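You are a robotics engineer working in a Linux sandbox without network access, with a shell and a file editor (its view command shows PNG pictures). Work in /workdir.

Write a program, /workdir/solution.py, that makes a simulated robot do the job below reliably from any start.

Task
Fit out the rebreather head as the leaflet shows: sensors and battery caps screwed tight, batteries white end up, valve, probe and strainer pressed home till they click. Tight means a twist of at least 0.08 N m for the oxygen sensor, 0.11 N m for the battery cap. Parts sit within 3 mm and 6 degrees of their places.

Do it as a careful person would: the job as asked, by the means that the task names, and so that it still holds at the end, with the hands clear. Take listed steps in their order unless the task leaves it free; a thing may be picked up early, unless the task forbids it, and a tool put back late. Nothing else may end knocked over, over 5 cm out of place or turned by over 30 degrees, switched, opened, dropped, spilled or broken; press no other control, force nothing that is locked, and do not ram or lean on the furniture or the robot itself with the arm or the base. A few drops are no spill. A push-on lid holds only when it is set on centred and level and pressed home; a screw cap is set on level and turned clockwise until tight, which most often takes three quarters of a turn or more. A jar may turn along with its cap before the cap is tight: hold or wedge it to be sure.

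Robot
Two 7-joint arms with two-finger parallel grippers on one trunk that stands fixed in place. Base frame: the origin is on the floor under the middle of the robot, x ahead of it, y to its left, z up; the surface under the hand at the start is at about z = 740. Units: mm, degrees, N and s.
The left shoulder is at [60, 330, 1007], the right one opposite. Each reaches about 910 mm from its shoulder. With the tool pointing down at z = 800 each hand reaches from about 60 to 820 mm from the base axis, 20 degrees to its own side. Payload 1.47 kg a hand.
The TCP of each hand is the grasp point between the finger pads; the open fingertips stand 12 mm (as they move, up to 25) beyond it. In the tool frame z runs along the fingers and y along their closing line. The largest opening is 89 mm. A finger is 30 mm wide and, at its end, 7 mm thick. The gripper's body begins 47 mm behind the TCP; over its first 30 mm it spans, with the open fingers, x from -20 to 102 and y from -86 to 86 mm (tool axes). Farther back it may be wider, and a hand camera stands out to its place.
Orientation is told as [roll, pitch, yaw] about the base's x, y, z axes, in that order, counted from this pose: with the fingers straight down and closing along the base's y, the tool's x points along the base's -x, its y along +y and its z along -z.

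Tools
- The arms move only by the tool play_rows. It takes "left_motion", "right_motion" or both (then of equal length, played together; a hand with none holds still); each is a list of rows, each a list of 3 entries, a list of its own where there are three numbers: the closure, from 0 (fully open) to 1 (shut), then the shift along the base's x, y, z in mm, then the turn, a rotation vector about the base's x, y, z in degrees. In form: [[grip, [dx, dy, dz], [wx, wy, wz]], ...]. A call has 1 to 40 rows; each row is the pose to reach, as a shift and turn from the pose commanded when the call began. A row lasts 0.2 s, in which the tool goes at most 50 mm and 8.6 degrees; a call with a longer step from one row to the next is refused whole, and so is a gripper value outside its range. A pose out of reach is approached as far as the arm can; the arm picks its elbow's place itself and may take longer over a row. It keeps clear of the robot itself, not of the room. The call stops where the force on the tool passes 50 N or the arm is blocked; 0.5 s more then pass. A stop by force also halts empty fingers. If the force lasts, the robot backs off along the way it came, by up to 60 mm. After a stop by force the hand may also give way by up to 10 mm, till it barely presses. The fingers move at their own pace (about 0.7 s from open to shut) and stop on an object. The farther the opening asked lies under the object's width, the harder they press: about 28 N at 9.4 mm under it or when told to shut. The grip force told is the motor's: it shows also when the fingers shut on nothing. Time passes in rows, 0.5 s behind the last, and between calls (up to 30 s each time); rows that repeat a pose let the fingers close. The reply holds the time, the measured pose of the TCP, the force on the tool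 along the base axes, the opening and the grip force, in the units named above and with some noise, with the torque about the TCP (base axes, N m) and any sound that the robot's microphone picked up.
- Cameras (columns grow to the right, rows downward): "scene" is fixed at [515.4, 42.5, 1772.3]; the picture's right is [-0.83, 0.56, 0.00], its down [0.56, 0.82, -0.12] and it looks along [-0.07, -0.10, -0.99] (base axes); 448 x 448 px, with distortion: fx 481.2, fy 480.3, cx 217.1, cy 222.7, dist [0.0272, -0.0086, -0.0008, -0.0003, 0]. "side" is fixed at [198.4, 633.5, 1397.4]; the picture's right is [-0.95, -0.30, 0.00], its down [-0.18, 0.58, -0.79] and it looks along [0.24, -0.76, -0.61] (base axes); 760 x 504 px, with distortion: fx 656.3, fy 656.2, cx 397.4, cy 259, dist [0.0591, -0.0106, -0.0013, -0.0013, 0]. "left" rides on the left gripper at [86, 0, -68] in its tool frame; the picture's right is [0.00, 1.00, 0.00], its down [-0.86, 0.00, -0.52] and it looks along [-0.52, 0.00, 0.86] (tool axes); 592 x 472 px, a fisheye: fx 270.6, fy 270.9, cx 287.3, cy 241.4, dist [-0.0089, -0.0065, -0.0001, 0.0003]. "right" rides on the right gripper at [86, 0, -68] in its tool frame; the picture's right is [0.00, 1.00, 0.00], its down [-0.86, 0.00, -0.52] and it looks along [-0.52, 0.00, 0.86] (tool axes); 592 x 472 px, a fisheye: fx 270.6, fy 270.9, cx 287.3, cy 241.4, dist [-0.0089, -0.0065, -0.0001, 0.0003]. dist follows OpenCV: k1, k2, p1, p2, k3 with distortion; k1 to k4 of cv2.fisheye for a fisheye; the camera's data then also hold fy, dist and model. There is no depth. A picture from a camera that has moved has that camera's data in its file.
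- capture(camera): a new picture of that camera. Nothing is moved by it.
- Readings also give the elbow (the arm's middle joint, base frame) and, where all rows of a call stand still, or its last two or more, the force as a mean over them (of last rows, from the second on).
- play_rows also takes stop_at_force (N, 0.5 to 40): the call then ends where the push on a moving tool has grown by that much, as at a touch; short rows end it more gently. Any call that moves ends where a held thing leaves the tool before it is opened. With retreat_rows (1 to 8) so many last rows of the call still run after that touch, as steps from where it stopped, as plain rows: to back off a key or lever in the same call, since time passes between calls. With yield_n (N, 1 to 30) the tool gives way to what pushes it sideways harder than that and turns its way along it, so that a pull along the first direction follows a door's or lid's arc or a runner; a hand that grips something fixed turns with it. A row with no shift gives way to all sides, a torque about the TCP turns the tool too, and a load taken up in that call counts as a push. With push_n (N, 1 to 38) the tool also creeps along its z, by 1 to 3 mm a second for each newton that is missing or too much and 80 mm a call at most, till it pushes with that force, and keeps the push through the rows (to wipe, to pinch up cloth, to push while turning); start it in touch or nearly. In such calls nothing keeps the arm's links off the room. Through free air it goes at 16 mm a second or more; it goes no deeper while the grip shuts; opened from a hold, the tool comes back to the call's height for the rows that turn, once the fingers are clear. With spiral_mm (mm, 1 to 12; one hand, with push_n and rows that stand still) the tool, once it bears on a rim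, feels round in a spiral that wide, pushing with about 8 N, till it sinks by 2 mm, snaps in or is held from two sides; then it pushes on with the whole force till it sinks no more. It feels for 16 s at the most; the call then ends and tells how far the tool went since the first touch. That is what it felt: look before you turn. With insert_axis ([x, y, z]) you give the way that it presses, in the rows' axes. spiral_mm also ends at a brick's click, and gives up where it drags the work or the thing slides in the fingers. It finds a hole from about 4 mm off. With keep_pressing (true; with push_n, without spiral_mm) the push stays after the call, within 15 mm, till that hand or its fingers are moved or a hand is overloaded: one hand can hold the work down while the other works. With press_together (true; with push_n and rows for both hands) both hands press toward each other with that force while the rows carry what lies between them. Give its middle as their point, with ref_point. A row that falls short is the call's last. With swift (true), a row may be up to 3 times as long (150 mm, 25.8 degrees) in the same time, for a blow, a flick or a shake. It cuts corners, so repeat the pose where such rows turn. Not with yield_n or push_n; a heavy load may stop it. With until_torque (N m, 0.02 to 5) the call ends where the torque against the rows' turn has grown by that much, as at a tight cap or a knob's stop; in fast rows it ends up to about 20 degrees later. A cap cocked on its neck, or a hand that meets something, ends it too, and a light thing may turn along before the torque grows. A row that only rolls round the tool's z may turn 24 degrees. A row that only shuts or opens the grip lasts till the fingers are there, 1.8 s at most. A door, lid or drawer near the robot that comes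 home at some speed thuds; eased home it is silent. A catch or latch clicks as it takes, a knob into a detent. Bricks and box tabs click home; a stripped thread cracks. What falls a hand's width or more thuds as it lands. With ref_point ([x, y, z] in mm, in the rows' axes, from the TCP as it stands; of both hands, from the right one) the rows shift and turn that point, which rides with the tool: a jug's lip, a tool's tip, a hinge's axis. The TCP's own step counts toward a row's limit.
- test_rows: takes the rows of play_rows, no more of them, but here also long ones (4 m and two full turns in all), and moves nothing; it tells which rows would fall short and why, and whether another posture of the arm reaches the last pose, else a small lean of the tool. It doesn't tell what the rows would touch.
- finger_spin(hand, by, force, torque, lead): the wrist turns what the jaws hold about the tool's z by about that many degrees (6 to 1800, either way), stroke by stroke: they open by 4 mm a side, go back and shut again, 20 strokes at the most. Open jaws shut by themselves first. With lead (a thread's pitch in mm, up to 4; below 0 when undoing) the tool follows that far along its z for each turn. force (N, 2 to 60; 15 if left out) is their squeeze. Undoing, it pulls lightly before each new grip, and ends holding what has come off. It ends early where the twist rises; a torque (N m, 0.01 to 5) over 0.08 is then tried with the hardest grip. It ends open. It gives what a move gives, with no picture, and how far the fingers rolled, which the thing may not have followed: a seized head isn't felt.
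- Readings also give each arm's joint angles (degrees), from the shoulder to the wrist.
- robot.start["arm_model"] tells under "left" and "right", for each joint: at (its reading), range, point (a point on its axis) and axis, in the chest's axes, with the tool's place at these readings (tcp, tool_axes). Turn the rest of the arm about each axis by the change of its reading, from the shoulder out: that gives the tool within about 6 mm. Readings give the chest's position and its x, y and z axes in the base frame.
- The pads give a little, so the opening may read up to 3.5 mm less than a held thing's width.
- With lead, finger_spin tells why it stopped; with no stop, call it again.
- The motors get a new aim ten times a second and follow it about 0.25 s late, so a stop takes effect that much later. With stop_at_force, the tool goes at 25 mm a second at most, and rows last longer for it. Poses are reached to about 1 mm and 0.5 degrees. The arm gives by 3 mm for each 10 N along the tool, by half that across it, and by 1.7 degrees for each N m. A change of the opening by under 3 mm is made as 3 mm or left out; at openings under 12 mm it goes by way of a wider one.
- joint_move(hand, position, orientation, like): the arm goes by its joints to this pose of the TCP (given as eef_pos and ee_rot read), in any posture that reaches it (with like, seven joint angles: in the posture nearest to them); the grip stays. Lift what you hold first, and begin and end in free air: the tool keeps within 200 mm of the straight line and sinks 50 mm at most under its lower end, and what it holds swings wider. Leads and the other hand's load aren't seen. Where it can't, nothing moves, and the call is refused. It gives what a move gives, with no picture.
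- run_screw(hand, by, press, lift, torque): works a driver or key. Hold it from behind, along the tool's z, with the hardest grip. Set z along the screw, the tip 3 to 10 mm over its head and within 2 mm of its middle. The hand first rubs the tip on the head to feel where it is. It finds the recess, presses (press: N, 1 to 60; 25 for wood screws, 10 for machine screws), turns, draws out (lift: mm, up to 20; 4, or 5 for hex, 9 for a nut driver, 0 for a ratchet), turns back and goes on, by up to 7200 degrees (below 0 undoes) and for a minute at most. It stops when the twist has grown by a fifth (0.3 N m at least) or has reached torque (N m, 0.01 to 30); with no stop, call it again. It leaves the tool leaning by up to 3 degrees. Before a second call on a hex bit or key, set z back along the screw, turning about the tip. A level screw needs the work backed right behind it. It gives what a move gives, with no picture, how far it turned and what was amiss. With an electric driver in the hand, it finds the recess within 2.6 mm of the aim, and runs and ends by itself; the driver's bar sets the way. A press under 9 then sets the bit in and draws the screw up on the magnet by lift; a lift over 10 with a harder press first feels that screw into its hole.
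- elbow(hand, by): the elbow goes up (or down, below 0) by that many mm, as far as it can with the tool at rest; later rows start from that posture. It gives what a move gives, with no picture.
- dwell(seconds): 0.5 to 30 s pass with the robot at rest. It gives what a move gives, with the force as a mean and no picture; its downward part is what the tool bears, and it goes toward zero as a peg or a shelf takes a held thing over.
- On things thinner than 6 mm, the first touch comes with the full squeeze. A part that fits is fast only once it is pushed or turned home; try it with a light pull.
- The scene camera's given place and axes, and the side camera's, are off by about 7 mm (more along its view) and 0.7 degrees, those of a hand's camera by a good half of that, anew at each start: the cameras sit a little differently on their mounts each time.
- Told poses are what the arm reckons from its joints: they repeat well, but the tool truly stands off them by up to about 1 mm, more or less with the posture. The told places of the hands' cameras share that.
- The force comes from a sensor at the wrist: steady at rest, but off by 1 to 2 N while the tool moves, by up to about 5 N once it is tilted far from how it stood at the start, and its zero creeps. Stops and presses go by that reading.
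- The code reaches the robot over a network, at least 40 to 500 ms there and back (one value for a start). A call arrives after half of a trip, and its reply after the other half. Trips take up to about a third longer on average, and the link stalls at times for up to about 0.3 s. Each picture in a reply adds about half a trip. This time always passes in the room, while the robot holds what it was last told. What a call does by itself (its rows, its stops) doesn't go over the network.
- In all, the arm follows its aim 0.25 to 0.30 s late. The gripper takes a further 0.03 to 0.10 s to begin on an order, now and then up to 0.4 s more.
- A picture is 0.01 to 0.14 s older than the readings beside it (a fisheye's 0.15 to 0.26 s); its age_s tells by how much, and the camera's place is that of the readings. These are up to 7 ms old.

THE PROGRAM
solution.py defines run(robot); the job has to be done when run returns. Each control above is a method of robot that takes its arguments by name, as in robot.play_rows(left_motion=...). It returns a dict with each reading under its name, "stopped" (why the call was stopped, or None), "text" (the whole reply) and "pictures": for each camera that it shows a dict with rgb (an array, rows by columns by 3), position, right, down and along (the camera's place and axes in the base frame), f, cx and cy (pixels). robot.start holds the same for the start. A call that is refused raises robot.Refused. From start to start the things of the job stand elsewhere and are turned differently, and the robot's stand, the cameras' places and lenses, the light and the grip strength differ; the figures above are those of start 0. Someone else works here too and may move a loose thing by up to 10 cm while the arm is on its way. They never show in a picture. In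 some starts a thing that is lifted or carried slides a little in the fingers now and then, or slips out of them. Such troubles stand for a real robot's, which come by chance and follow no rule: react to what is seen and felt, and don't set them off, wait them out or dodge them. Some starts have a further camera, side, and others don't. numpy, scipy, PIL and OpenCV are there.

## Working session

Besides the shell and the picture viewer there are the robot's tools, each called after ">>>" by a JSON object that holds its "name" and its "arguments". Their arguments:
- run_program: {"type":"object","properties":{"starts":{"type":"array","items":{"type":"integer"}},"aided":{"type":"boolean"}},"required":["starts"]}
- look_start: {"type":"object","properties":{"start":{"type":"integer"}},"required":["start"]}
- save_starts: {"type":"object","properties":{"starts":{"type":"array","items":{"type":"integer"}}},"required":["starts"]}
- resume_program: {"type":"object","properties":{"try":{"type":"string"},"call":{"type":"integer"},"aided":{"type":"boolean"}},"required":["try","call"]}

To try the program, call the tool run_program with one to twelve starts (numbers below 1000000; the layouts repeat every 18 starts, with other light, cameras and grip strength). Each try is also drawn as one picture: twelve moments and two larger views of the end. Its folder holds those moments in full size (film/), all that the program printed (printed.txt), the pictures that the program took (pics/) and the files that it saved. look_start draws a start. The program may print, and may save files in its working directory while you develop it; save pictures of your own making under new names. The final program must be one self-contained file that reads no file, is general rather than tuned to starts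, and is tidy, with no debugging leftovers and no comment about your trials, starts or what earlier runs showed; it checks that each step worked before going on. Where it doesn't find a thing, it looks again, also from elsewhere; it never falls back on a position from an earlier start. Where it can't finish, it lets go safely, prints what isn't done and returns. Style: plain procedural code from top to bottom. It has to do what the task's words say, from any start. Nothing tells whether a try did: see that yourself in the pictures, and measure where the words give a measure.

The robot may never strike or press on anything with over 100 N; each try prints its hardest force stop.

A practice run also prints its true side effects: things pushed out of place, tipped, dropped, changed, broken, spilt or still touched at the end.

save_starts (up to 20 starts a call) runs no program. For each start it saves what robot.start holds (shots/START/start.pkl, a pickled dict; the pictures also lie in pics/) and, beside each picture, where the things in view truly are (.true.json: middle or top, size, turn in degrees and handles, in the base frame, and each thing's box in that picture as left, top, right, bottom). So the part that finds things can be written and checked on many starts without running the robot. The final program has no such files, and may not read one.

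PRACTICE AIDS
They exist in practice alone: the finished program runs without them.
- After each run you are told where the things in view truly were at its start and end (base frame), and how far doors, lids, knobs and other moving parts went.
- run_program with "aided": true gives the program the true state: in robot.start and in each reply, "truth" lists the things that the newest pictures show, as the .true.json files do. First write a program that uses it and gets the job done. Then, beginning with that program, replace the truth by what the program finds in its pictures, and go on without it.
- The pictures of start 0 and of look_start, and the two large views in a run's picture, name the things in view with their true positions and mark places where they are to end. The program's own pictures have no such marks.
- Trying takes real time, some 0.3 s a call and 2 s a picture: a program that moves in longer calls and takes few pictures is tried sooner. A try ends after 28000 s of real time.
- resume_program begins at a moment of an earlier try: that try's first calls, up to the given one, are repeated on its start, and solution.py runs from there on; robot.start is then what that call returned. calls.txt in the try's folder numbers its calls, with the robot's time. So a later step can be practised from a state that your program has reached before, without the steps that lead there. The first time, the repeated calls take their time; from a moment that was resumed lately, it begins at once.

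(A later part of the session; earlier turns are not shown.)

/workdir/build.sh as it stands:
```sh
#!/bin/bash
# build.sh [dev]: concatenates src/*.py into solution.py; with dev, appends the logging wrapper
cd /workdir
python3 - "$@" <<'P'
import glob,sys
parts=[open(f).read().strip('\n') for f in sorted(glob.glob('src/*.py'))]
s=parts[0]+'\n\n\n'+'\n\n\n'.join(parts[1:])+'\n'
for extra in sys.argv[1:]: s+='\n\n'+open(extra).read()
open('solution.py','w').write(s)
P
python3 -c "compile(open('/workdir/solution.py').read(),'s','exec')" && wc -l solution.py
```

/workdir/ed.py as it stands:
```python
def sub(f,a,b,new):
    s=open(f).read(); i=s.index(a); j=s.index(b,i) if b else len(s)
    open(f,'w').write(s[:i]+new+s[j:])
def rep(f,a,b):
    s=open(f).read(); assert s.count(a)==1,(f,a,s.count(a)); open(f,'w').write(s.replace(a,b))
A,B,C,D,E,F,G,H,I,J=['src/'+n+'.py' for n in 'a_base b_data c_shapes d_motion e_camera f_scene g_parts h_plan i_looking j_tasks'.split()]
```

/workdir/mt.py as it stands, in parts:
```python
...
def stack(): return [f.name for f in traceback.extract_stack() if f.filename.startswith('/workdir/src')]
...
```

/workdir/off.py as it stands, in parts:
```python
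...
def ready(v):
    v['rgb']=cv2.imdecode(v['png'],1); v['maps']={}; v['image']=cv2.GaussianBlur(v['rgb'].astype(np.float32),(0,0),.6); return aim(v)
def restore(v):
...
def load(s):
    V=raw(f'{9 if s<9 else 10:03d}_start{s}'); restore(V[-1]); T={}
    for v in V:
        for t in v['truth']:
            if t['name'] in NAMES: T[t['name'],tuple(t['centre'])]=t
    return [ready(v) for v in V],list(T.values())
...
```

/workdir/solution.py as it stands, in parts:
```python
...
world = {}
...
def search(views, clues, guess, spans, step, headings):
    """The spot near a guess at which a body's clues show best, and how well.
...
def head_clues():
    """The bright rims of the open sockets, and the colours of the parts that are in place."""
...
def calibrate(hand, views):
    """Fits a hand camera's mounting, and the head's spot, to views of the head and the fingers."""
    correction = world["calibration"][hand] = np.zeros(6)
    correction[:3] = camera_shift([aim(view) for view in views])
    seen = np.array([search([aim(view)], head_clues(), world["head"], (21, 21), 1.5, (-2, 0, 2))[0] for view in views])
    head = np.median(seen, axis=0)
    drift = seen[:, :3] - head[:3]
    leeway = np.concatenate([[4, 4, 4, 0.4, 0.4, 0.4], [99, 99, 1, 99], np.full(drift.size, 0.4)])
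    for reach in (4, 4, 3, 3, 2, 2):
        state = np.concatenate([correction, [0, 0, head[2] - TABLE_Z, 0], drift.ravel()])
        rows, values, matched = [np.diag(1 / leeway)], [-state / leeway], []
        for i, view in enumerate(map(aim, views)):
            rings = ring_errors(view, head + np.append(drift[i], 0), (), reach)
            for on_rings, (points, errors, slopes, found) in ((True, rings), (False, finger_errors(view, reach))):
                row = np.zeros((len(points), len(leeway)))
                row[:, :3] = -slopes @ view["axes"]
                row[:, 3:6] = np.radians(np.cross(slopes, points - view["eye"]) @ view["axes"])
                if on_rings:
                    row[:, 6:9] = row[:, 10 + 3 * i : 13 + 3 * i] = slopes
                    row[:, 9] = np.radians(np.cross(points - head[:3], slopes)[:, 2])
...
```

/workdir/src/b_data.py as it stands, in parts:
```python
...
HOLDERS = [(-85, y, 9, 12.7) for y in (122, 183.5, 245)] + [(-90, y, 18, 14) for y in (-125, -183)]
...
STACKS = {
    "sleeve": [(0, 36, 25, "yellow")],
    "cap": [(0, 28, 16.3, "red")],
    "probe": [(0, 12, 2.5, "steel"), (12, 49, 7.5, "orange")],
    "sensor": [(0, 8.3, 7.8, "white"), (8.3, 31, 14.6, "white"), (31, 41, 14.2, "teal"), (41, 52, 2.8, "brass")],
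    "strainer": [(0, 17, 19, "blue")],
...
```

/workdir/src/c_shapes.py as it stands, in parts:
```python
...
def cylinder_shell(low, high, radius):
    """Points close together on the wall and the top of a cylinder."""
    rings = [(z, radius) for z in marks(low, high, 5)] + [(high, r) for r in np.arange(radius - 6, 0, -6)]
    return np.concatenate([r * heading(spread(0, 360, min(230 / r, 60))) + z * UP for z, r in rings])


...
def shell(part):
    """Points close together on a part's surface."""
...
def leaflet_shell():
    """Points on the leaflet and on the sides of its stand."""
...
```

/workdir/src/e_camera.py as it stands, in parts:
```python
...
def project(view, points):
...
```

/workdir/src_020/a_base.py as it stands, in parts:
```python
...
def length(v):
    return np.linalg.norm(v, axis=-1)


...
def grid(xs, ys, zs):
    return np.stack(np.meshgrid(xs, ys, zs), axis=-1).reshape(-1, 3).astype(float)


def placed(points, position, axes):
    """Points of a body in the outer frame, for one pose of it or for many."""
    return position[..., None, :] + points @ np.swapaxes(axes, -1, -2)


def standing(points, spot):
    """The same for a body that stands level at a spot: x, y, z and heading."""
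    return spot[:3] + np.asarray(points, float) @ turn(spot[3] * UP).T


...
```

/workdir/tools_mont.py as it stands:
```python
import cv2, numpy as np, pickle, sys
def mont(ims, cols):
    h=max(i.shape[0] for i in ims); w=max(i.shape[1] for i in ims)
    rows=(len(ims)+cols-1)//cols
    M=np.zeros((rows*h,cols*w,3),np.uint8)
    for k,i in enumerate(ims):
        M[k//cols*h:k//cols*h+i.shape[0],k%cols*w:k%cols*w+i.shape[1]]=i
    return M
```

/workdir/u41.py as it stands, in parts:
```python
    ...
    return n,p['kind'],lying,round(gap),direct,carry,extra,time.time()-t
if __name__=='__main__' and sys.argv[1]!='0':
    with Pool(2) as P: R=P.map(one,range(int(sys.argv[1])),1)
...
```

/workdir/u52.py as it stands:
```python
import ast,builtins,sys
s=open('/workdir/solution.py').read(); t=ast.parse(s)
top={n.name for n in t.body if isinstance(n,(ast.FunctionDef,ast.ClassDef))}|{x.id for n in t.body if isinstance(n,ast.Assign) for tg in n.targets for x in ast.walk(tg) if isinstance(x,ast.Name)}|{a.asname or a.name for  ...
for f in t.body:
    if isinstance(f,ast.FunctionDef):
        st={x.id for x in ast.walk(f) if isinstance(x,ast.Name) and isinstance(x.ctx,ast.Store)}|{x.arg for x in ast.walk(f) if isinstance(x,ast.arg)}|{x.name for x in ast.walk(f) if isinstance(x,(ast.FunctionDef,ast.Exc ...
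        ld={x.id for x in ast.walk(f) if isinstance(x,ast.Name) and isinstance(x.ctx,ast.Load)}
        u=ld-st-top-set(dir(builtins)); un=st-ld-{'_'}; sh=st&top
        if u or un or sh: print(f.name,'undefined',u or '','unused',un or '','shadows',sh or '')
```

```bash
cd /workdir && sed -i -E 's/\boutward\(hand/radial(hand/g' src/*.py && sed -i -E 's/\baim\(view/posed(view/g; s/map\(aim, /map(posed, /' src/*.py && sed -i 's/^def radial(hand, position):/&\n    """The level direction from a shoulder to a position."""/' src/d_motion.py && sed -i 's/return aim(v)/return posed(v)/' off.py && grep -n "aim(\|outward(" src/*.py devwrap.py; ./build.sh && python3 u52.py && awk 'length>120' solution.py | wc -l && timeout 200 python3 u30.py 'runs/020_start160' && timeout 500 python3 mt.py "[1,2]" 2>&1 | tail -8; grep -n "log(\|truth\|pickle" solution.py | head; cp solution.py sol_022.py
```

```text
2040 solution.py
reset_posture undefined  unused {None} shadows 
brightening undefined  unused {'lines'} shadows 
survey undefined  unused {None} shadows 
1
020_start160 #0 n=13 20s first-missing [] still [] bad []
020_start160 #27 n=12 15s first-missing [] still [] bad []
1 sim 977 cpu 37: 
2 sim 990 cpu 40: rearrange ['probe']; put_down ['left']; 
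836:            match = np.clip(2 + 2 * np.log((view["image"][..., 2] + 8) / (view["image"][..., 0] + 8)), 0, 3.9)
```

```bash
cd /workdir && awk 'length>120' solution.py; python3 - <<'P'
from ed import *
s=open(F).read()
a='''    seen = np.array([search([posed(view)], head_clues(), world["head"], (21, 21), 1.5, (-2, 0, 2))[0] for view in views])
'''
assert a in s
rep(F,a,'''    seen = [search([posed(view)], head_clues(), world["head"], (21, 21), 1.5, (-2, 0, 2))[0] for view in views]
''')
rep(F,'drift = seen[:, :3] - head[:3]','drift = (seen - head)[:, :3]')
P
./build.sh; awk 'length>120' solution.py | wc -l; python3 -c "
import numpy as np
seen=[np.arange(4.)+i for i in range(4)]; head=np.median(seen,axis=0); print((seen-head)[:,:3].shape)"; cp solution.py sol_022.py
```

```text
    seen = np.array([search([posed(view)], head_clues(), world["head"], (21, 21), 1.5, (-2, 0, 2))[0] for view in views])
2040 solution.py
0
(4, 3)
```

>>> {"name": "run_program", "arguments": {"starts": [1000,1001,1002,1003,1004,1005,1006,1007,1008,1009,1010,1011]}}

```text
start 1000: the program ran to its end; ended at 1208 s after 424 calls; force stops 0; side effects: none; picture: runs/022_start1000/film.png
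truly, at the start (base frame, mm): sensor contact bar middle [540.0, 215.0, 769.0], turned -90.0 degrees; battery middle [498.0, -212.0, 783.0], turned -169.0 degrees; battery middle [634.0, -156.0, 783.0], turned 2.0 degrees; centre tube middle [433.0, 258.0, 791.0], turned -78.0 degrees; water trap sleeve middle [652.0, 189.0, 769.0], turned -132.0 degrees; oxygen sensor middle [422.0, 95.0, 765.0], turned -7.0 degrees; oxygen sensor middle [437.0, 39.0, 765.0], turned -42.0 degrees; oxygen sensor middle [437.0, 181.0, 765.0], turned -140.0 degrees; battery cap middle [451.0, -55.0, 765.0], turned 3.0 degrees; battery cap middle [724.0, -231.0, 757.0], turned -86.0 degrees; solenoid valve middle [628.0, -205.0, 763.0], turned 135.0 degrees; temperature probe middle [580.0, -97.0, 758.0], turned 92.0 degrees; strainer cap middle [534.0, -128.0, 759.0], turned 63.0 degrees; rebreather head middle [580.0, 20.0, 797.0], turned -90.0 degrees; rebreather job board middle [555.0, 20.0, 754.0], turned -90.0 degrees; rebreather head leaflet middle [825.0, 17.0, 873.0], turned -94.0 degrees
truly, at the end (base frame, mm): sensor contact bar middle [539.0, 19.0, 839.0], turned -90.0 degrees; battery middle [608.0, 74.0, 823.0], turned -151.0 degrees; battery middle [608.0, -34.0, 823.0], turned 16.0 degrees; centre tube middle [592.0, 20.0, 831.0], turned -93.0 degrees; water trap sleeve middle [592.0, 20.0, 829.0], turned 151.0 degrees; oxygen sensor middle [538.0, 76.0, 819.0], turned 142.0 degrees; oxygen sensor middle [538.0, 20.0, 819.0], turned 142.0 degrees; oxygen sensor middle [538.0, -36.0, 819.0], turned -119.0 degrees; battery cap middle [608.0, 74.0, 847.0], turned 22.0 degrees; battery cap middle [608.0, -34.0, 847.0], turned -11.0 degrees; solenoid valve middle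 [646.0, 42.0, 820.0], turned -120.0 degrees; temperature probe middle [646.0, -4.0, 817.0], turned -109.0 degrees; strainer cap middle [592.0, 20.0, 867.0], turned 80.0 degrees; red hose middle [702.0, -523.0, 744.0]; blue hose middle [702.0, -405.0, 744.0]
The head is fitted out.

start 1001: the program ran to its end; ended at 1177 s after 402 calls; force stops 0; side effects: none; picture: runs/022_start1001/film.png
truly, at the start (base frame, mm): sensor contact bar middle [540.0, 215.0, 769.0], turned -90.0 degrees; battery middle [418.0, -11.0, 783.0], turned -84.0 degrees; battery middle [430.0, -167.0, 783.0], turned 113.0 degrees; centre tube middle [638.0, 380.0, 758.0], turned 158.0 degrees; water trap sleeve middle [419.0, 42.0, 769.0], turned -174.0 degrees; oxygen sensor middle [505.0, 236.0, 766.0], turned -52.0 degrees; oxygen sensor middle [675.0, 177.0, 766.0], turned -22.0 degrees; oxygen sensor middle [501.0, 326.0, 755.0], turned 19.0 degrees; battery cap middle [430.0, 110.0, 765.0], turned 33.0 degrees; battery cap middle [658.0, -215.0, 765.0], turned 44.0 degrees; solenoid valve middle [549.0, -215.0, 764.0], turned 71.0 degrees; temperature probe middle [428.0, -67.0, 758.0], turned 80.0 degrees; strainer cap middle [633.0, -148.0, 759.0], turned 111.0 degrees; rebreather head middle [580.0, 20.0, 797.0], turned -90.0 degrees; rebreather job board middle [555.0, 20.0, 754.0], turned -90.0 degrees
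truly, at the end (base frame, mm): sensor contact bar middle [539.0, 20.0, 839.0], turned -90.0 degrees; battery middle [608.0, 75.0, 823.0], turned -72.0 degrees; battery middle [608.0, -34.0, 823.0], turned 122.0 degrees; centre tube middle [592.0, 20.0, 831.0], turned 104.0 degrees; water trap sleeve middle [592.0, 20.0, 829.0], turned -132.0 degrees; oxygen sensor middle [538.0, -36.0, 819.0], turned -50.0 degrees; oxygen sensor middle [538.0, 20.0, 819.0], turned -168.0 degrees; oxygen sensor middle [538.0, 76.0, 819.0], turned -153.0 degrees; battery cap middle [608.0, -34.0, 847.0], turned 18.0 degrees; battery cap middle [608.0, 74.0, 847.0], turned 73.0 degrees; solenoid valve middle [646.0, 42.0, 820.0], turned -96.0 degrees; temperature probe middle [646.0, -4.0, 817.0], turned 133.0 degrees; strainer cap middle [592.0, 20.0, 867.0], turned 127.0 degrees; red hose middle [702.0, -523.0, 744.0]; blue hose middle [702.0, -405.0, 744.0]
middle sensor (the sensor is not where it was)
The head is fitted out.

start 1002: the program ran to its end; ended at 1388 s after 462 calls; force stops 0; side effects: none; picture: runs/022_start1002/film.png
truly, at the start (base frame, mm): sensor contact bar middle [590.0, 165.0, 769.0], turned -90.0 degrees; battery middle [430.0, 123.0, 749.0], turned -92.0 degrees; battery middle [429.0, -249.0, 749.0], turned -90.0 degrees; centre tube middle [725.0, 245.0, 791.0], turned -74.0 degrees; water trap sleeve middle [716.0, 162.0, 769.0], turned -102.0 degrees; oxygen sensor middle [435.0, 10.0, 754.0], turned -179.0 degrees; oxygen sensor middle [553.0, 196.0, 765.0], turned -35.0 degrees; oxygen sensor middle [637.0, 186.0, 766.0], turned 49.0 degrees; battery cap middle [682.0, -162.0, 765.0], turned -1.0 degrees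; battery cap middle [624.0, -245.0, 765.0], turned -109.0 degrees; solenoid valve middle [566.0, -420.0, 753.0], turned -89.0 degrees; temperature probe middle [666.0, -307.0, 758.0], turned 34.0 degrees; strainer cap middle [697.0, -221.0, 759.0], turned 171.0 degrees; rebreather head middle [630.0, -30.0, 797.0], turned -90.0 degrees; rebreather job board middle [605.0, -30.0, 754.0], turned -90.0 degrees
truly, at the end (base frame, mm): sensor contact bar middle [588.0, -30.0, 839.0], turned -90.0 degrees; battery middle [658.0, 24.0, 823.0], turned 80.0 degrees; battery middle [658.0, -85.0, 823.0], turned -58.0 degrees; centre tube middle [642.0, -31.0, 831.0], turned -92.0 degrees; water trap sleeve middle [642.0, -31.0, 829.0], turned -158.0 degrees; oxygen sensor middle [588.0, -30.0, 819.0], turned -50.0 degrees; oxygen sensor middle [588.0, -86.0, 819.0], turned -71.0 degrees; oxygen sensor middle [588.0, 26.0, 819.0], turned 136.0 degrees; battery cap middle [658.0, 24.0, 847.0], turned 63.0 degrees; battery cap middle [658.0, -84.0, 847.0], turned -93.0 degrees; solenoid valve middle [696.0, -8.0, 820.0], turned 5.0 degrees; temperature probe middle [696.0, -54.0, 817.0], turned -110.0 degrees; strainer cap middle [642.0, -31.0, 867.0], turned -165.0 degrees
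right sensor (the right hand missed the sensor)
The head is fitted out.

start 1003: the program ran to its end; ended at 1285 s after 426 calls; force stops 0; side effects: none; picture: runs/022_start1003/film.png
truly, at the start (base frame, mm): sensor contact bar middle [490.0, 215.0, 769.0], turned -90.0 degrees; battery middle [387.0, -148.0, 783.0], turned -18.0 degrees; battery middle [502.0, -200.0, 783.0], turned -80.0 degrees; centre tube middle [641.0, 269.0, 791.0], turned 179.0 degrees; water trap sleeve middle [566.0, 275.0, 769.0], turned 116.0 degrees; oxygen sensor middle [634.0, 177.0, 766.0], turned -30.0 degrees; oxygen sensor middle [554.0, 168.0, 766.0], turned 66.0 degrees; oxygen sensor middle [313.0, 46.0, 754.0], turned 49.0 degrees; battery cap middle [630.0, -119.0, 765.0], turned -158.0 degrees; battery cap middle [370.0, -14.0, 765.0], turned -82.0 degrees; solenoid valve middle [439.0, -181.0, 764.0], turned 116.0 degrees; temperature probe middle [620.0, -185.0, 759.0], turned -14.0 degrees; strainer cap middle [653.0, -232.0, 757.0], turned 35.0 degrees; rebreather head middle [530.0, 20.0, 797.0], turned -90.0 degrees; rebreather job board middle [505.0, 20.0, 754.0], turned -90.0 degrees; rebreather head leaflet middle [807.0, 8.0, 873.0], turned -88.0 degrees
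truly, at the end (base frame, mm): sensor contact bar middle [488.0, 20.0, 839.0], turned -90.0 degrees; battery middle [558.0, -33.0, 823.0], turned 2.0 degrees; battery middle [558.0, 74.0, 823.0], turned -55.0 degrees; centre tube middle [541.0, 20.0, 831.0], turned 153.0 degrees; water trap sleeve middle [542.0, 20.0, 829.0], turned 29.0 degrees; oxygen sensor middle [488.0, 76.0, 819.0], turned 115.0 degrees; oxygen sensor middle [488.0, 20.0, 819.0], turned -139.0 degrees; oxygen sensor middle [488.0, -36.0, 819.0], turned 140.0 degrees; battery cap middle [558.0, 74.0, 847.0], turned -133.0 degrees; battery cap middle [558.0, -34.0, 847.0], turned -78.0 degrees; solenoid valve middle [596.0, 42.0, 819.0], turned -120.0 degrees; temperature probe middle [596.0, -4.0, 817.0], turned -127.0 degrees; strainer cap middle [541.0, 20.0, 867.0], turned 78.0 degrees; red hose middle [652.0, -523.0, 744.0]; blue hose middle [652.0, -405.0, 744.0]
The head is fitted out.

start 1004: the program ran to its end; ended at 1125 s after 384 calls; force stops 0; side effects: none; picture: runs/022_start1004/film.png
truly, at the start (base frame, mm): sensor contact bar middle [490.0, 65.0, 769.0], turned -90.0 degrees; battery middle [390.0, -110.0, 783.0], turned -130.0 degrees; battery middle [382.0, -257.0, 783.0], turned 168.0 degrees; centre tube middle [560.0, 93.0, 791.0], turned -179.0 degrees; water trap sleeve middle [588.0, 7.0, 769.0], turned -175.0 degrees; oxygen sensor middle [374.0, 64.0, 766.0], turned 1.0 degrees; oxygen sensor middle [375.0, -16.0, 766.0], turned 28.0 degrees; oxygen sensor middle [600.0, 187.0, 754.0], turned 87.0 degrees; battery cap middle [626.0, -389.0, 765.0], turned 153.0 degrees; battery cap middle [577.0, -436.0, 756.0], turned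 -168.0 degrees; solenoid valve middle [420.0, -373.0, 778.0], turned 90.0 degrees; temperature probe middle [393.0, -152.0, 759.0], turned -32.0 degrees; strainer cap middle [595.0, -303.0, 759.0], turned -180.0 degrees; rebreather head middle [530.0, -130.0, 797.0], turned -90.0 degrees; rebreather job board middle [505.0, -130.0, 754.0], turned -90.0 degrees; rebreather head leaflet middle [798.0, -73.0, 873.0], turned -89.0 degrees
truly, at the end (base frame, mm): sensor contact bar middle [489.0, -129.0, 839.0], turned -90.0 degrees; battery middle [558.0, -76.0, 823.0], turned -121.0 degrees; battery middle [558.0, -184.0, 823.0], turned -175.0 degrees; centre tube middle [542.0, -130.0, 831.0], turned 164.0 degrees; water trap sleeve middle [543.0, -130.0, 829.0], turned 138.0 degrees; oxygen sensor middle [488.0, -186.0, 819.0], turned 130.0 degrees; oxygen sensor middle [488.0, -130.0, 819.0], turned 158.0 degrees; oxygen sensor middle [488.0, -74.0, 819.0], turned -159.0 degrees; battery cap middle [558.0, -76.0, 847.0], turned -171.0 degrees; battery cap middle [558.0, -184.0, 847.0], turned -176.0 degrees; solenoid valve middle [596.0, -108.0, 820.0], turned 118.0 degrees; temperature probe middle [596.0, -154.0, 817.0], turned 100.0 degrees; strainer cap middle [542.0, -130.0, 867.0], turned -147.0 degrees; blue hose middle [653.0, -555.0, 744.0]; red hose middle [652.0, -673.0, 744.0]
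The head is fitted out.

start 1005: the program ran to its end; ended at 1238 s after 427 calls; force stops 0; side effects: none; picture: runs/022_start1005/film.png
truly, at the start (base frame, mm): sensor contact bar middle [490.0, 215.0, 769.0], turned -90.0 degrees; battery middle [379.0, -167.0, 783.0], turned -6.0 degrees; battery middle [411.0, -302.0, 749.0], turned -1.0 degrees; centre tube middle [390.0, 241.0, 791.0], turned -89.0 degrees; water trap sleeve middle [368.0, -6.0, 769.0], turned -111.0 degrees; oxygen sensor middle [635.0, 303.0, 765.0], turned 1.0 degrees; oxygen sensor middle [433.0, 173.0, 766.0], turned -67.0 degrees; oxygen sensor middle [343.0, 170.0, 755.0], turned -172.0 degrees; battery cap middle [540.0, -103.0, 765.0], turned -161.0 degrees; battery cap middle [613.0, -225.0, 765.0], turned -42.0 degrees; solenoid valve middle [450.0, -251.0, 763.0], turned 10.0 degrees; temperature probe middle [550.0, -197.0, 758.0], turned 70.0 degrees; strainer cap middle [484.0, -183.0, 759.0], turned 123.0 degrees; rebreather head middle [530.0, 20.0, 797.0], turned -90.0 degrees; rebreather job board middle [505.0, 20.0, 754.0], turned -90.0 degrees
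truly, at the end (base frame, mm): sensor contact bar middle [489.0, 20.0, 839.0], turned -90.0 degrees; battery middle [558.0, 74.0, 823.0], turned 9.0 degrees; battery middle [558.0, -34.0, 823.0], turned 84.0 degrees; centre tube middle [542.0, 20.0, 831.0], turned -102.0 degrees; water trap sleeve middle [542.0, 20.0, 829.0], turned -155.0 degrees; oxygen sensor middle [488.0, 76.0, 819.0], turned 144.0 degrees; oxygen sensor middle [488.0, 20.0, 819.0], turned -124.0 degrees; oxygen sensor middle [488.0, -36.0, 819.0], turned -71.0 degrees; battery cap middle [558.0, -34.0, 847.0], turned -144.0 degrees; battery cap middle [558.0, 74.0, 847.0], turned -16.0 degrees; solenoid valve middle [596.0, 42.0, 819.0], turned 109.0 degrees; temperature probe middle [596.0, -4.0, 817.0], turned -109.0 degrees; strainer cap middle [542.0, 20.0, 867.0], turned 141.0 degrees; red hose middle [652.0, -523.0, 744.0]; blue hose middle [652.0, -405.0, 744.0]
strainer (the strainer slipped out of the left hand)
The head is fitted out.

start 1006: the program ran to its end; ended at 1328 s after 478 calls; force stops 0; side effects: none; picture: runs/022_start1006/film.png
truly, at the start (base frame, mm): sensor contact bar middle [540.0, 115.0, 769.0], turned -90.0 degrees; battery middle [428.0, -302.0, 783.0], turned -10.0 degrees; battery middle [463.0, -169.0, 783.0], turned -84.0 degrees; centre tube middle [665.0, 273.0, 758.0], turned 167.0 degrees; water trap sleeve middle [481.0, 217.0, 765.0], turned 64.0 degrees; oxygen sensor middle [679.0, 74.0, 766.0], turned -10.0 degrees; oxygen sensor middle [441.0, -35.0, 766.0], turned 10.0 degrees; oxygen sensor middle [401.0, 31.0, 759.0], turned 159.0 degrees; battery cap middle [686.0, -336.0, 765.0], turned -143.0 degrees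; battery cap middle [452.0, -118.0, 765.0], turned -100.0 degrees; solenoid valve middle [493.0, -348.0, 764.0], turned 71.0 degrees; temperature probe middle [430.0, -236.0, 759.0], turned -28.0 degrees; strainer cap middle [566.0, -308.0, 759.0], turned 55.0 degrees; rebreather head middle [580.0, -80.0, 797.0], turned -90.0 degrees; rebreather job board middle [555.0, -80.0, 754.0], turned -90.0 degrees; rebreather head leaflet middle [835.0, 0.0, 873.0], turned -95.0 degrees
truly, at the end (base frame, mm): sensor contact bar middle [538.0, -80.0, 839.0], turned -90.0 degrees; battery middle [608.0, -134.0, 823.0], turned 5.0 degrees; battery middle [608.0, -26.0, 823.0], turned -78.0 degrees; centre tube middle [592.0, -80.0, 831.0], turned 75.0 degrees; water trap sleeve middle [592.0, -80.0, 829.0], turned -123.0 degrees; oxygen sensor middle [538.0, -24.0, 819.0], turned 133.0 degrees; oxygen sensor middle [538.0, -80.0, 819.0], turned -140.0 degrees; oxygen sensor middle [538.0, -136.0, 819.0], turned -121.0 degrees; battery cap middle [608.0, -26.0, 847.0], turned -111.0 degrees; battery cap middle [608.0, -134.0, 847.0], turned -110.0 degrees; solenoid valve middle [646.0, -58.0, 819.0], turned -174.0 degrees; temperature probe middle [646.0, -104.0, 817.0], turned 98.0 degrees; strainer cap middle [592.0, -80.0, 867.0], turned 83.0 degrees; blue hose middle [702.0, -505.0, 744.0]; red hose middle [702.0, -623.0, 744.0]
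left battery (the battery slipped out of the right hand)
right cap (the right hand missed the cap)
sleeve (the sleeve slipped out of the left hand)
The head is fitted out.

start 1007: the program ran to its end; ended at 1305 s after 416 calls; force stops 0; side effects: none; picture: runs/022_start1007/film.png
truly, at the start (base frame, mm): sensor contact bar middle [640.0, 115.0, 769.0], turned -90.0 degrees; battery middle [637.0, -322.0, 783.0], turned 164.0 degrees; battery middle [771.0, -205.0, 783.0], turned 56.0 degrees; centre tube middle [757.0, 187.0, 791.0], turned -107.0 degrees; water trap sleeve middle [681.0, -214.0, 769.0], turned 153.0 degrees; oxygen sensor middle [499.0, 64.0, 759.0], turned 156.0 degrees; oxygen sensor middle [750.0, 93.0, 766.0], turned -20.0 degrees; oxygen sensor middle [517.0, 118.0, 765.0], turned 73.0 degrees; battery cap middle [727.0, -303.0, 765.0], turned -48.0 degrees; battery cap middle [485.0, -148.0, 757.0], turned 93.0 degrees; solenoid valve middle [522.0, -342.0, 763.0], turned 23.0 degrees; temperature probe middle [599.0, -298.0, 758.0], turned 15.0 degrees; strainer cap middle [547.0, -97.0, 759.0], turned -113.0 degrees; rebreather head middle [680.0, -80.0, 797.0], turned -90.0 degrees; rebreather job board middle [655.0, -80.0, 754.0], turned -90.0 degrees
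truly, at the end (base frame, mm): sensor contact bar middle [639.0, -80.0, 839.0], turned -90.0 degrees; battery middle [709.0, -134.0, 823.0], turned -173.0 degrees; battery middle [708.0, -26.0, 823.0], turned 76.0 degrees; centre tube middle [692.0, -79.0, 831.0], turned -93.0 degrees; water trap sleeve middle [692.0, -79.0, 829.0], turned -76.0 degrees; oxygen sensor middle [638.0, -135.0, 819.0], turned 167.0 degrees; oxygen sensor middle [638.0, -23.0, 819.0], turned 141.0 degrees; oxygen sensor middle [638.0, -79.0, 819.0], turned 112.0 degrees; battery cap middle [708.0, -25.0, 847.0], turned -60.0 degrees; battery cap middle [708.0, -133.0, 847.0], turned 175.0 degrees; solenoid valve middle [746.0, -57.0, 819.0], turned -131.0 degrees; temperature probe middle [746.0, -103.0, 816.0], turned 98.0 degrees; strainer cap middle [692.0, -79.0, 867.0], turned -160.0 degrees
The head is fitted out.

start 1008: the program ran to its end; ended at 1199 s after 401 calls; force stops 0; side effects: none; picture: runs/022_start1008/film.png
truly, at the start (base frame, mm): sensor contact bar middle [490.0, 165.0, 769.0], turned -90.0 degrees; battery middle [468.0, -179.0, 783.0], turned 85.0 degrees; battery middle [368.0, -49.0, 783.0], turned 29.0 degrees; centre tube middle [539.0, 209.0, 791.0], turned -173.0 degrees; water trap sleeve middle [562.0, 106.0, 769.0], turned 156.0 degrees; oxygen sensor middle [412.0, -73.0, 766.0], turned 74.0 degrees; oxygen sensor middle [630.0, 127.0, 766.0], turned 125.0 degrees; oxygen sensor middle [374.0, 206.0, 765.0], turned 92.0 degrees; battery cap middle [543.0, -176.0, 765.0], turned -81.0 degrees; battery cap middle [383.0, -145.0, 765.0], turned -54.0 degrees; solenoid valve middle [519.0, -232.0, 764.0], turned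 -31.0 degrees; temperature probe middle [556.0, -224.0, 759.0], turned -19.0 degrees; strainer cap middle [615.0, -298.0, 759.0], turned 79.0 degrees; rebreather head middle [530.0, -30.0, 797.0], turned -90.0 degrees; rebreather job board middle [505.0, -30.0, 754.0], turned -90.0 degrees; rebreather head leaflet middle [776.0, -103.0, 873.0], turned -87.0 degrees
truly, at the end (base frame, mm): sensor contact bar middle [489.0, -30.0, 839.0], turned -90.0 degrees; battery middle [559.0, -84.0, 823.0], turned 92.0 degrees; battery middle [558.0, 24.0, 823.0], turned 50.0 degrees; centre tube middle [542.0, -30.0, 831.0], turned 163.0 degrees; water trap sleeve middle [542.0, -31.0, 829.0], turned 91.0 degrees; oxygen sensor middle [488.0, -86.0, 819.0], turned 154.0 degrees; oxygen sensor middle [488.0, -30.0, 819.0], turned -131.0 degrees; oxygen sensor middle [488.0, 26.0, 819.0], turned -117.0 degrees; battery cap middle [558.0, -84.0, 847.0], turned -71.0 degrees; battery cap middle [558.0, 24.0, 847.0], turned -56.0 degrees; solenoid valve middle [596.0, -8.0, 820.0], turned -143.0 degrees; temperature probe middle [596.0, -54.0, 817.0], turned -118.0 degrees; strainer cap middle [542.0, -30.0, 867.0], turned 104.0 degrees; blue hose middle [652.0, -455.0, 744.0]; red hose middle [652.0, -573.0, 744.0]
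The head is fitted out.

start 1009: the program ran to its end; ended at 1186 s after 417 calls; force stops 0; side effects: none; picture: runs/022_start1009/film.png
truly, at the start (base frame, mm): sensor contact bar middle [540.0, 215.0, 769.0], turned -90.0 degrees; battery middle [660.0, -139.0, 783.0], turned -142.0 degrees; battery middle [465.0, -304.0, 749.0], turned -1.0 degrees; centre tube middle [672.0, 376.0, 758.0], turned -178.0 degrees; water trap sleeve middle [620.0, 175.0, 769.0], turned 90.0 degrees; oxygen sensor middle [418.0, 261.0, 765.0], turned -94.0 degrees; oxygen sensor middle [424.0, 173.0, 766.0], turned 2.0 degrees; oxygen sensor middle [417.0, 52.0, 765.0], turned -78.0 degrees; battery cap middle [421.0, -124.0, 765.0], turned -145.0 degrees; battery cap middle [569.0, -209.0, 765.0], turned -73.0 degrees; solenoid valve middle [597.0, -114.0, 763.0], turned 18.0 degrees; temperature probe middle [675.0, -227.0, 758.0], turned -62.0 degrees; strainer cap middle [407.0, -268.0, 754.0], turned 126.0 degrees; rebreather head middle [580.0, 20.0, 797.0], turned -90.0 degrees; rebreather job board middle [555.0, 20.0, 754.0], turned -90.0 degrees
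truly, at the end (base frame, mm): sensor contact bar middle [538.0, 21.0, 839.0], turned -91.0 degrees; battery middle [609.0, 74.0, 823.0], turned -129.0 degrees; battery middle [607.0, -34.0, 823.0], turned 72.0 degrees; centre tube middle [591.0, 20.0, 831.0], turned 15.0 degrees; water trap sleeve middle [591.0, 20.0, 829.0], turned 15.0 degrees; oxygen sensor middle [538.0, 77.0, 819.0], turned 121.0 degrees; oxygen sensor middle [537.0, -35.0, 819.0], turned -107.0 degrees; oxygen sensor middle [538.0, 21.0, 819.0], turned -140.0 degrees; battery cap middle [608.0, 74.0, 847.0], turned -160.0 degrees; battery cap middle [607.0, -34.0, 847.0], turned -54.0 degrees; solenoid valve middle [646.0, 41.0, 819.0], turned -131.0 degrees; temperature probe middle [645.0, -5.0, 817.0], turned -108.0 degrees; strainer cap middle [591.0, 20.0, 867.0], turned 164.0 degrees; red hose middle [702.0, -523.0, 744.0]; blue hose middle [702.0, -405.0, 744.0]
The head is fitted out.

start 1010: the program ran to its end; ended at 1314 s after 425 calls; force stops 0; side effects: none; picture: runs/022_start1010/film.png
truly, at the start (base frame, mm): sensor contact bar middle [590.0, 65.0, 769.0], turned -90.0 degrees; battery middle [432.0, -263.0, 749.0], turned -85.0 degrees; battery middle [562.0, -289.0, 783.0], turned 21.0 degrees; centre tube middle [819.0, 112.0, 758.0], turned -92.0 degrees; water trap sleeve middle [674.0, 108.0, 769.0], turned 75.0 degrees; oxygen sensor middle [506.0, 146.0, 765.0], turned 119.0 degrees; oxygen sensor middle [485.0, 53.0, 766.0], turned -23.0 degrees; oxygen sensor middle [487.0, -55.0, 766.0], turned -73.0 degrees; battery cap middle [577.0, -344.0, 765.0], turned -77.0 degrees; battery cap middle [678.0, -289.0, 765.0], turned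 -147.0 degrees; solenoid valve middle [559.0, -393.0, 764.0], turned -82.0 degrees; temperature probe middle [513.0, -215.0, 758.0], turned 60.0 degrees; strainer cap middle [459.0, -350.0, 757.0], turned -32.0 degrees; rebreather head middle [630.0, -130.0, 797.0], turned -90.0 degrees; rebreather job board middle [605.0, -130.0, 754.0], turned -90.0 degrees
truly, at the end (base frame, mm): sensor contact bar middle [589.0, -130.0, 839.0], turned -90.0 degrees; battery middle [658.0, -184.0, 823.0], turned 22.0 degrees; battery middle [658.0, -76.0, 823.0], turned 33.0 degrees; centre tube middle [642.0, -129.0, 831.0], turned -124.0 degrees; water trap sleeve middle [642.0, -130.0, 829.0], turned 132.0 degrees; oxygen sensor middle [588.0, -186.0, 819.0], turned 110.0 degrees; oxygen sensor middle [588.0, -130.0, 819.0], turned 108.0 degrees; oxygen sensor middle [588.0, -74.0, 819.0], turned 132.0 degrees; battery cap middle [658.0, -184.0, 847.0], turned -68.0 degrees; battery cap middle [658.0, -76.0, 847.0], turned -133.0 degrees; solenoid valve middle [696.0, -108.0, 820.0], turned -105.0 degrees; temperature probe middle [696.0, -154.0, 817.0], turned 123.0 degrees; strainer cap middle [642.0, -129.0, 867.0], turned 62.0 degrees
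The head is fitted out.

start 1011: the program ran to its end; ended at 1390 s after 450 calls; force stops 0; side effects: none; picture: runs/022_start1011/film.png
truly, at the start (base frame, mm): sensor contact bar middle [540.0, 115.0, 769.0], turned -90.0 degrees; battery middle [611.0, -343.0, 783.0], turned 129.0 degrees; battery middle [378.0, -329.0, 749.0], turned -90.0 degrees; centre tube middle [651.0, 189.0, 791.0], turned 81.0 degrees; water trap sleeve middle [421.0, -150.0, 769.0], turned -152.0 degrees; oxygen sensor middle [600.0, 127.0, 766.0], turned 67.0 degrees; oxygen sensor middle [644.0, 57.0, 766.0], turned -59.0 degrees; oxygen sensor middle [415.0, 171.0, 765.0], turned 74.0 degrees; battery cap middle [395.0, 18.0, 757.0], turned 92.0 degrees; battery cap middle [557.0, -295.0, 765.0], turned -69.0 degrees; solenoid valve middle [442.0, -248.0, 764.0], turned -26.0 degrees; temperature probe middle [584.0, -197.0, 758.0], turned 75.0 degrees; strainer cap middle [675.0, -260.0, 759.0], turned 153.0 degrees; rebreather head middle [580.0, -80.0, 797.0], turned -90.0 degrees; rebreather job board middle [555.0, -80.0, 754.0], turned -90.0 degrees
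truly, at the end (base frame, mm): sensor contact bar middle [538.0, -80.0, 839.0], turned -90.0 degrees; battery middle [608.0, -26.0, 823.0], turned 163.0 degrees; battery middle [608.0, -134.0, 823.0], turned 84.0 degrees; centre tube middle [592.0, -80.0, 831.0], turned 60.0 degrees; water trap sleeve middle [592.0, -80.0, 829.0], turned 166.0 degrees; oxygen sensor middle [538.0, -136.0, 819.0], turned 145.0 degrees; oxygen sensor middle [538.0, -80.0, 819.0], turned 94.0 degrees; oxygen sensor middle [538.0, -24.0, 819.0], turned 135.0 degrees; battery cap middle [608.0, -134.0, 847.0], turned 37.0 degrees; battery cap middle [608.0, -26.0, 847.0], turned -41.0 degrees; solenoid valve middle [646.0, -58.0, 819.0], turned 134.0 degrees; temperature probe middle [646.0, -104.0, 816.0], turned -163.0 degrees; strainer cap middle [592.0, -80.0, 867.0], turned 177.0 degrees; blue hose middle [703.0, -505.0, 744.0]; red hose middle [702.0, -623.0, 744.0]
valve (the valve slipped out of the left hand)
probe (the probe is not where it was)
The head is fitted out.
```

```bash
cd /workdir; cp -r src src_022; cat rl.py | cut -c1-230; ls runs/022_start1000/pics | head -5; cat runs/022_start1000/pics/$(ls runs/022_start1000/pics | grep json | tail -1) | head -c 600
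```

```text
"""random layouts -> rworlds.pkl"""
exec(open('/workdir/off.py').read())
W=pickle.load(open('worlds.pkl','rb'))
def gen(seed):
    r=np.random.default_rng(seed); world.clear(); world.update(pickle.loads(pickle.dumps(W[seed%9])))
    h=np.array([r.choice([530,580,630,680]),r.choice([20,-30,-80,-130]),740,0.])
    world['head']=h; world['board']=h-[25,0,0,0]; world['leaflet']=h+[r.uniform(150,177),r.uniform(-80,80),0,r.uniform(-8,8)]
    L=world['loose']=[dict(kind='bar',position=h[:3]+[-40,195,23],axes=np.eye(3))]
    for kind,side,plie in [('sleeve',1,0),('strainer',-1,0),('tube',1,.3)]+[('battery',-1,.3)]*2+[('cap',-1,.15)]*2+[('sensor',1,.95)]*3+[('valve',-1,.95),('probe',-1,1)]:
        lie=r.random()<plie
        for _ in range(4000):
            xy=np.array([r.uniform(-165,105),side*r.uniform(-100,280)])
            if lie and r.random()<.3: xy+=r.normal(size=2)*45
            ax=frame(heading(r.uniform(0,360)),UP) if lie else np.eye(3)
            if lie and kind=='tube': ax=frame(ax[:,2]-0.1*UP,UP)
            p=dict(kind=kind,position=h[:3]+[*xy,0]-ax[:,2]*height(kind)/2,axes=ax)
            s=shell(p); g=ground(s)
            if g.max()>g.min() or g.max()>760: continue
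            p['position'][2]-=(s[:,2]-g).min()
            o=obstacles(middle(p)); o=o[o[:,2]>ground(o)]
            if len(o)==0 or distance_to(solids([p],head=False),o).min()>(r.uniform(0,25) if lie else r.uniform(12,25)): L.append(p); break
        else: raise
    return pickle.loads(pickle.dumps(dict(world)))
pickle.dump({s:gen(s) for s in range(100,160)},open('rworlds.pkl','wb'))
000_left.json
000_left.png
000_right.json
000_right.png
000_scene.json
{"position": [668.3, -24.1, 987.0], "right": [-0.5016, -0.8651, 0.0029], "down": [-0.7402, 0.4309, 0.5163], "along": [-0.4479, 0.2568, -0.8564], "f": 270.6, "cx": 287.3, "cy": 241.4, "fy": 270.9, "dist": [-0.0089, -0.0065, -0.0001, 0.0003], "model": "fisheye", "age_s": 0.22}
```

```bash
cd /workdir && (timeout 3000 python3 mt.py "list(range(100,160))" > mt_random.txt 2>&1 &) ; cat > u53.py <<'P'
exec(open('/workdir/off.py').read())
import json
HEAD={0:(530,-30),1:(580,20),2:(630,-130),3:(580,-80),5:(630,-80),9:(630,-80),10:(580,20),11:(580,20),12:(630,-30),13:(530,20),14:(530,-130),15:(530,20),16:(580,-80),17:(680,-80)}
HEAD.update(eval(sys.argv[2]) if len(sys.argv)>2 else {})
ims=[]
for d in sorted(glob.glob(sys.argv[1])):
    s=int(d.split('start')[1]); hx,hy=HEAD[s%18]; best=None; rows=[]
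    for f in sorted(glob.glob(d+'/pics/*_left.json')+glob.glob(d+'/pics/*_right.json')):
        j=json.load(open(f)); v=dict(j,eye=np.array(j['position']),axes=np.column_stack([j[k] for k in('right','down','along')]))
        rows.append((f,v))
    # the last picture before the caps that has both wells near its middle
    for f,v in rows[int(len(rows)*.55):]:
        c=np.array([hx+28,hy,850.]); u=project(v,c+np.array([[0,54,0],[0,-54,0]]))
        if length(v['eye']-c)>230 or (u<25).any() or (u>[567,380]).any(): continue
        im=cv2.imread(f[:-5]+'.png'); hsv=cv2.cvtColor(im,cv2.COLOR_BGR2HSV)
        w=[]
        for x,y in u.astype(int):
            p=hsv[y-16:y+16,x-16:x+16].astype(int); w.append((((p[...,0]<6)|(p[...,0]>172))&(p[...,1]>130)).mean())
        if max(w)<.03: best=(f,v,u,im)
    f,v,u,im=best; row=[]
    for x,y in u: row.append(cv2.resize(cv2.getRectSubPix(im,(90,90),(float(x),float(y))),(150,150),interpolation=cv2.INTER_CUBIC))
    row=np.hstack(row+[np.zeros((150,6,3),np.uint8)]); cv2.putText(row,'%d #%s'%(s,f.split('/')[-1][:3]),(2,12),0,.45,(0,255,255)); ims.append(row)
cv2.imwrite('v/a.png',np.vstack([np.hstack(ims[i:i+4]) for i in range(0,len(ims),4)]))
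P
python3 u53.py 'runs/022_*'
```

```text
(no output)
```

View /workdir/v/a.png

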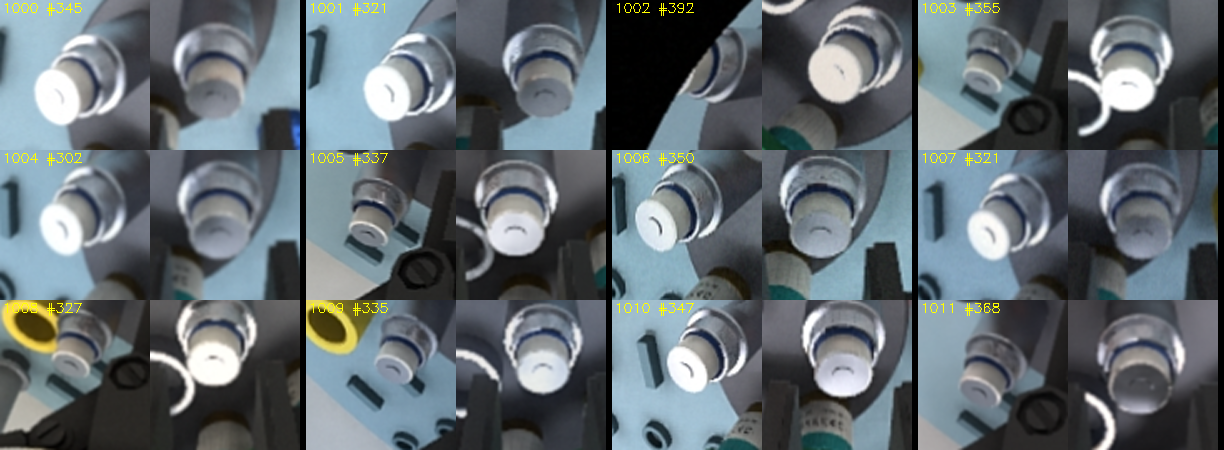

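```bash
cd /workdir && sleep 570; grep -c sim mt_random.txt
```

```text
26
```

```bash
cd /workdir && sleep 575; grep -c sim mt_random.txt
```

```text
51
```

```bash
cd /workdir && while pgrep -f mt.py >/dev/null; do sleep 5; done; grep -c sim mt_random.txt; grep -A1 "SETBACK\|Traceback" mt_random.txt | grep sim | cut -c1-330; grep -h "near\|hands" mt_random.txt | cut -c1-150 | head -20; cat p3.py | cut -c1-200
```

```text
60
110 sim 1041 cpu 48: rearrange ['probe']; put_down ['left']; rearrange ['probe']; put_down ['left']; rearrange ['probe']; put_down ['right']; rearrange ['probe']; put_down ['right']; rearrange ['probe']; put_down ['right']; SETBACK probe no probe can be taken; rearrange ['battery']; put_down ['right']; 
111 sim 954 cpu 42: 
120 sim 1036 cpu 53: rearrange ['sensor']; put_down ['right']; rearrange ['sensor']; put_down ['left']; rearrange ['sensor']; put_down ['left']; rearrange ['valve']; SETBACK valve the valve is out of reach; rearrange ['cap']; put_down ['left']; 
126 sim 771 cpu 44: rearrange ['valve']; put_down ['left']; rearrange ['probe']; SETBACK probe the probe is out of reach; rearrange ['battery']; SETBACK right battery the battery is out of reach; rearrange ['cap']; SETBACK right cap the cap is out of reach; 
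127 sim 1013 cpu 42: rearrange ['probe']; put_down ['left']; rearrange ['probe']; put_down ['left']; 
132 sim 938 cpu 43: rearrange ['sensor']; put_down ['left']; rearrange ['probe']; SETBACK probe the probe is out of reach; 
133 sim 1066 cpu 46: rearrange ['valve']; put_down ['right']; rearrange ['probe']; put_down ['right']; rearrange ['probe']; put_down ['right']; rearrange ['probe']; put_down ['right']; 
137 sim 999 cpu 53: rearrange ['sensor']; put_down ['left']; rearrange ['valve']; put_down ['right']; rearrange ['probe']; put_down ['left']; rearrange ['probe']; SETBACK probe the probe is out of reach; 
138 sim 999 cpu 37: 
140 sim 952 cpu 52: rearrange ['probe']; put_down ['left']; rearrange ['probe']; SETBACK probe the probe is out of reach; 
141 sim 997 cpu 39: rearrange ['probe']; put_down ['left']; 
159 sim 1002 cpu 45: rearrange ['sensor']; put_down ['left']; rearrange ['sensor']; put_down ['right']; rearrange ['valve']; put_down ['right']; rearrange ['probe']; put_down ['right']; rearrange ['probe']; SETBACK probe the probe is out of reach; 
     ('near', 'right', ('pick', 'inspect', 'look_around', 'travel')) (np.float64(2.5), [605.0, -335.0, 823.0])
     ('near', 'right', ('pick', 'travel')) (np.float64(2.5), [605.0, -335.0, 823.0])
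     ('near', 'right', ('rearrange', 'put_down', 'release', 'set_opening', 'stay')) (np.float64(0.9), [449.0, 38.0, 778.0])
     ('near', 'right', ('rearrange', 'put_down', 'release', 'set_opening', 'stay')) (np.float64(1.0), [438.0, -23.0, 783.0])
     ('near', 'right', ('rearrange', 'put_down', 'release', 'set_opening', 'stay')) (np.float64(0.8), [562.0, -59.0, 780.0])
     ('near', 'right', ('rearrange', 'put_down', 'release', 'set_opening', 'stay')) (np.float64(0.0), [501.0, -117.0, 778.0])
     ('near', 'right', ('rearrange', 'put_down', 'release', 'set_opening', 'stay')) (np.float64(1.0), [508.0, 83.0, 791.0])
     ('near', 'right', ('rearrange', 'put_down', 'release', 'set_opening', 'stay')) (np.float64(0.9), [544.0, -37.0, 778.0])
     ('near', 'right', ('rearrange', 'put_down', 'release', 'set_opening', 'stay')) (np.float64(0.9), [505.0, 55.0, 782.0])
     ('near', 'right', ('rearrange', 'put_down', 'release', 'set_opening', 'stay')) (np.float64(1.0), [465.0, -54.0, 775.0])
     ('near', 'right', ('rearrange', 'put_down', 'release', 'set_opening', 'stay')) (np.float64(0.5), [545.0, 23.0, 778.0])
     ('near', 'left', ('rearrange', 'put_down', 'release', 'set_opening', 'stay')) (np.float64(0.9), [495.0, -50.0, 785.0])
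     ('near', 'right', ('rearrange', 'pick', 'inspect', 'look_around', 'travel')) (np.float64(3.5), [536.0, -210.0, 821.0])
     ('near', 'right', ('rearrange', 'pick', 'travel')) (np.float64(3.5), [536.0, -210.0, 821.0])
     ('near', 'right', ('rearrange', 'put_down', 'release', 'set_opening', 'stay')) (np.float64(0.0), [395.0, 120.0, 781.0])
def best_push(hand, part):
    """The cheapest way to slide a part away from the head with the shut fingers: cost, first pose and shift."""
    points, body, options = obstacles(middle(part), part), shell(part), [(np.inf, None, None)]
    raised, away = points[points[:, 2] > ground(points) + 2], unit(across(middle(part) - world["head"][:3], UP))
    holds = []
    for pitch, roll, spin in itertools.product(marks(-40, 40, 10), (-20, -10, 0, 10, 20), (0, 180)):
        axes = turn(roll * AHEAD) @ turn(pitch * LEFT) @ TOOL_DOWN @ turn(spin * UP)
        corners = grid((-15.5, 15.5), (-7.5, 7.5), [fingertip(0)])
        position = corners[np.argmax(corners @ axes[2])]
        holds.append(dict(kind="bar", position=np.array([0, 0, fingertip(0)]) - axes[:, 2] * ((corners @ axes[:, 2]).min() - fingertip(0) * axes[2, 2] - 2.5) * -1, axes=axes, width=0, cost=(abs(pitch)
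    for direction in heading(spread(0, 360, 30)):
        passing = np.vstack([raised - s * direction for s in (15, 30, 45)])
        if direction @ away > -0.2 and distance_to(solids([part], head=False), passing).min() > 0.5:
            spot = middle(part) - direction * (((middle(part) - body) @ direction).max() + 12)
            spot[2] = body[:, 2].min()
            mark = dict(kind="bar", position=spot, axes=frame(UP, np.cross(direction, UP)))
            cost, _, pose, _ = cheapest(hand, mark, holds, np.vstack([points, passing, body]), (0,), 40)
            rolling = length(np.cross(direction, part["axes"][:, 2])) * (abs(part["axes"][2, 2]) < 0.7)
            options.append((cost - 3 * direction @ away + 4 * rolling, pose, 45 * direction))
    return min(options, key=lambda option: option[0])
def more(p):
    for k in range(3):
        t=time.time(); cost,pose,shift,h=min((best_push(h,p)+(h,) for h in HANDS),key=lambda o:o[0])
        if cost==np.inf: return False
        tips=placed(hand_shell(0),*pose); print('   push',p['kind'],h,round(cost,1),shift.round(),'lean %.0f'%angle(pose[1][:,2],-UP),'low %.1f'%(tips[:,2].min()-751),'%.1fs'%(time.time()-t))
        p['position']=p['position']+shift
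        if min(best_grasp(h,p,carrying_holds(p['kind']))[0] for h in HANDS)<np.inf: return k+1
    return False
```

```bash
cd /workdir && cat > u54.py <<'P'
exec(open('/workdir/off.py').read())
W=pickle.load(open('rworlds.pkl','rb'))
COL=dict(sensor=(160,160,0),bar=(0,160,0),valve=(0,90,120),probe=(0,130,255),battery=(255,60,0),cap=(0,0,230),tube=(120,120,120),sleeve=(0,220,220),strainer=(200,0,120))
def top(label,mark=(),s=.62):
    im=np.full((int(460*s),int(760*s),3),255,np.uint8); h=world['head']
    px=lambda P:np.stack([(380-(P[...,1]-h[1]))*s,(230-(P[...,0]-h[0]))*s],-1).round().astype(np.int32)
    cv2.fillConvexPoly(im,cv2.convexHull(px(standing(grid((-140,140),(-280,280),[0]),world['board']))),(250,230,210))
    for u in px(leaflet_shell()[::3]): cv2.circle(im,tuple(map(int,u)),1,(200,200,200),-1)
    cv2.circle(im,tuple(map(int,px(h[:3]))),int(88*s),(70,70,70),-1)
    for x,y,t,r in HOLDERS: cv2.circle(im,tuple(map(int,px(standing([x,y,0],world['board'])))),int(r*s),(170,140,110),-1)
    for p in world['loose']:
        if p['kind']=='bar': cv2.fillConvexPoly(im,cv2.convexHull(px(shell(p))),COL['bar']); continue
        for sec in STACKS[p['kind']]: cv2.fillConvexPoly(im,cv2.convexHull(px(placed(cylinder_shell(*sec[:3]),p['position'],p['axes']))),COL[p['kind']])
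    cv2.putText(im,label,(2,14),0,.5,(0,0,0)); return im
if __name__=='__main__':
    ims=[]
    for n in eval(sys.argv[1]):
        world.clear(); world.update(W[n]); ims.append(top('%d head %s'%(n,world['head'][:2])))
    while len(ims)%3: ims.append(ims[0]*0)
    cv2.imwrite('v/a.png',np.vstack([np.hstack(ims[i:i+3]) for i in range(0,len(ims),3)]))
P
python3 u54.py "[110,120,126,132,137,140,159]"
```

```text
(no output)
```

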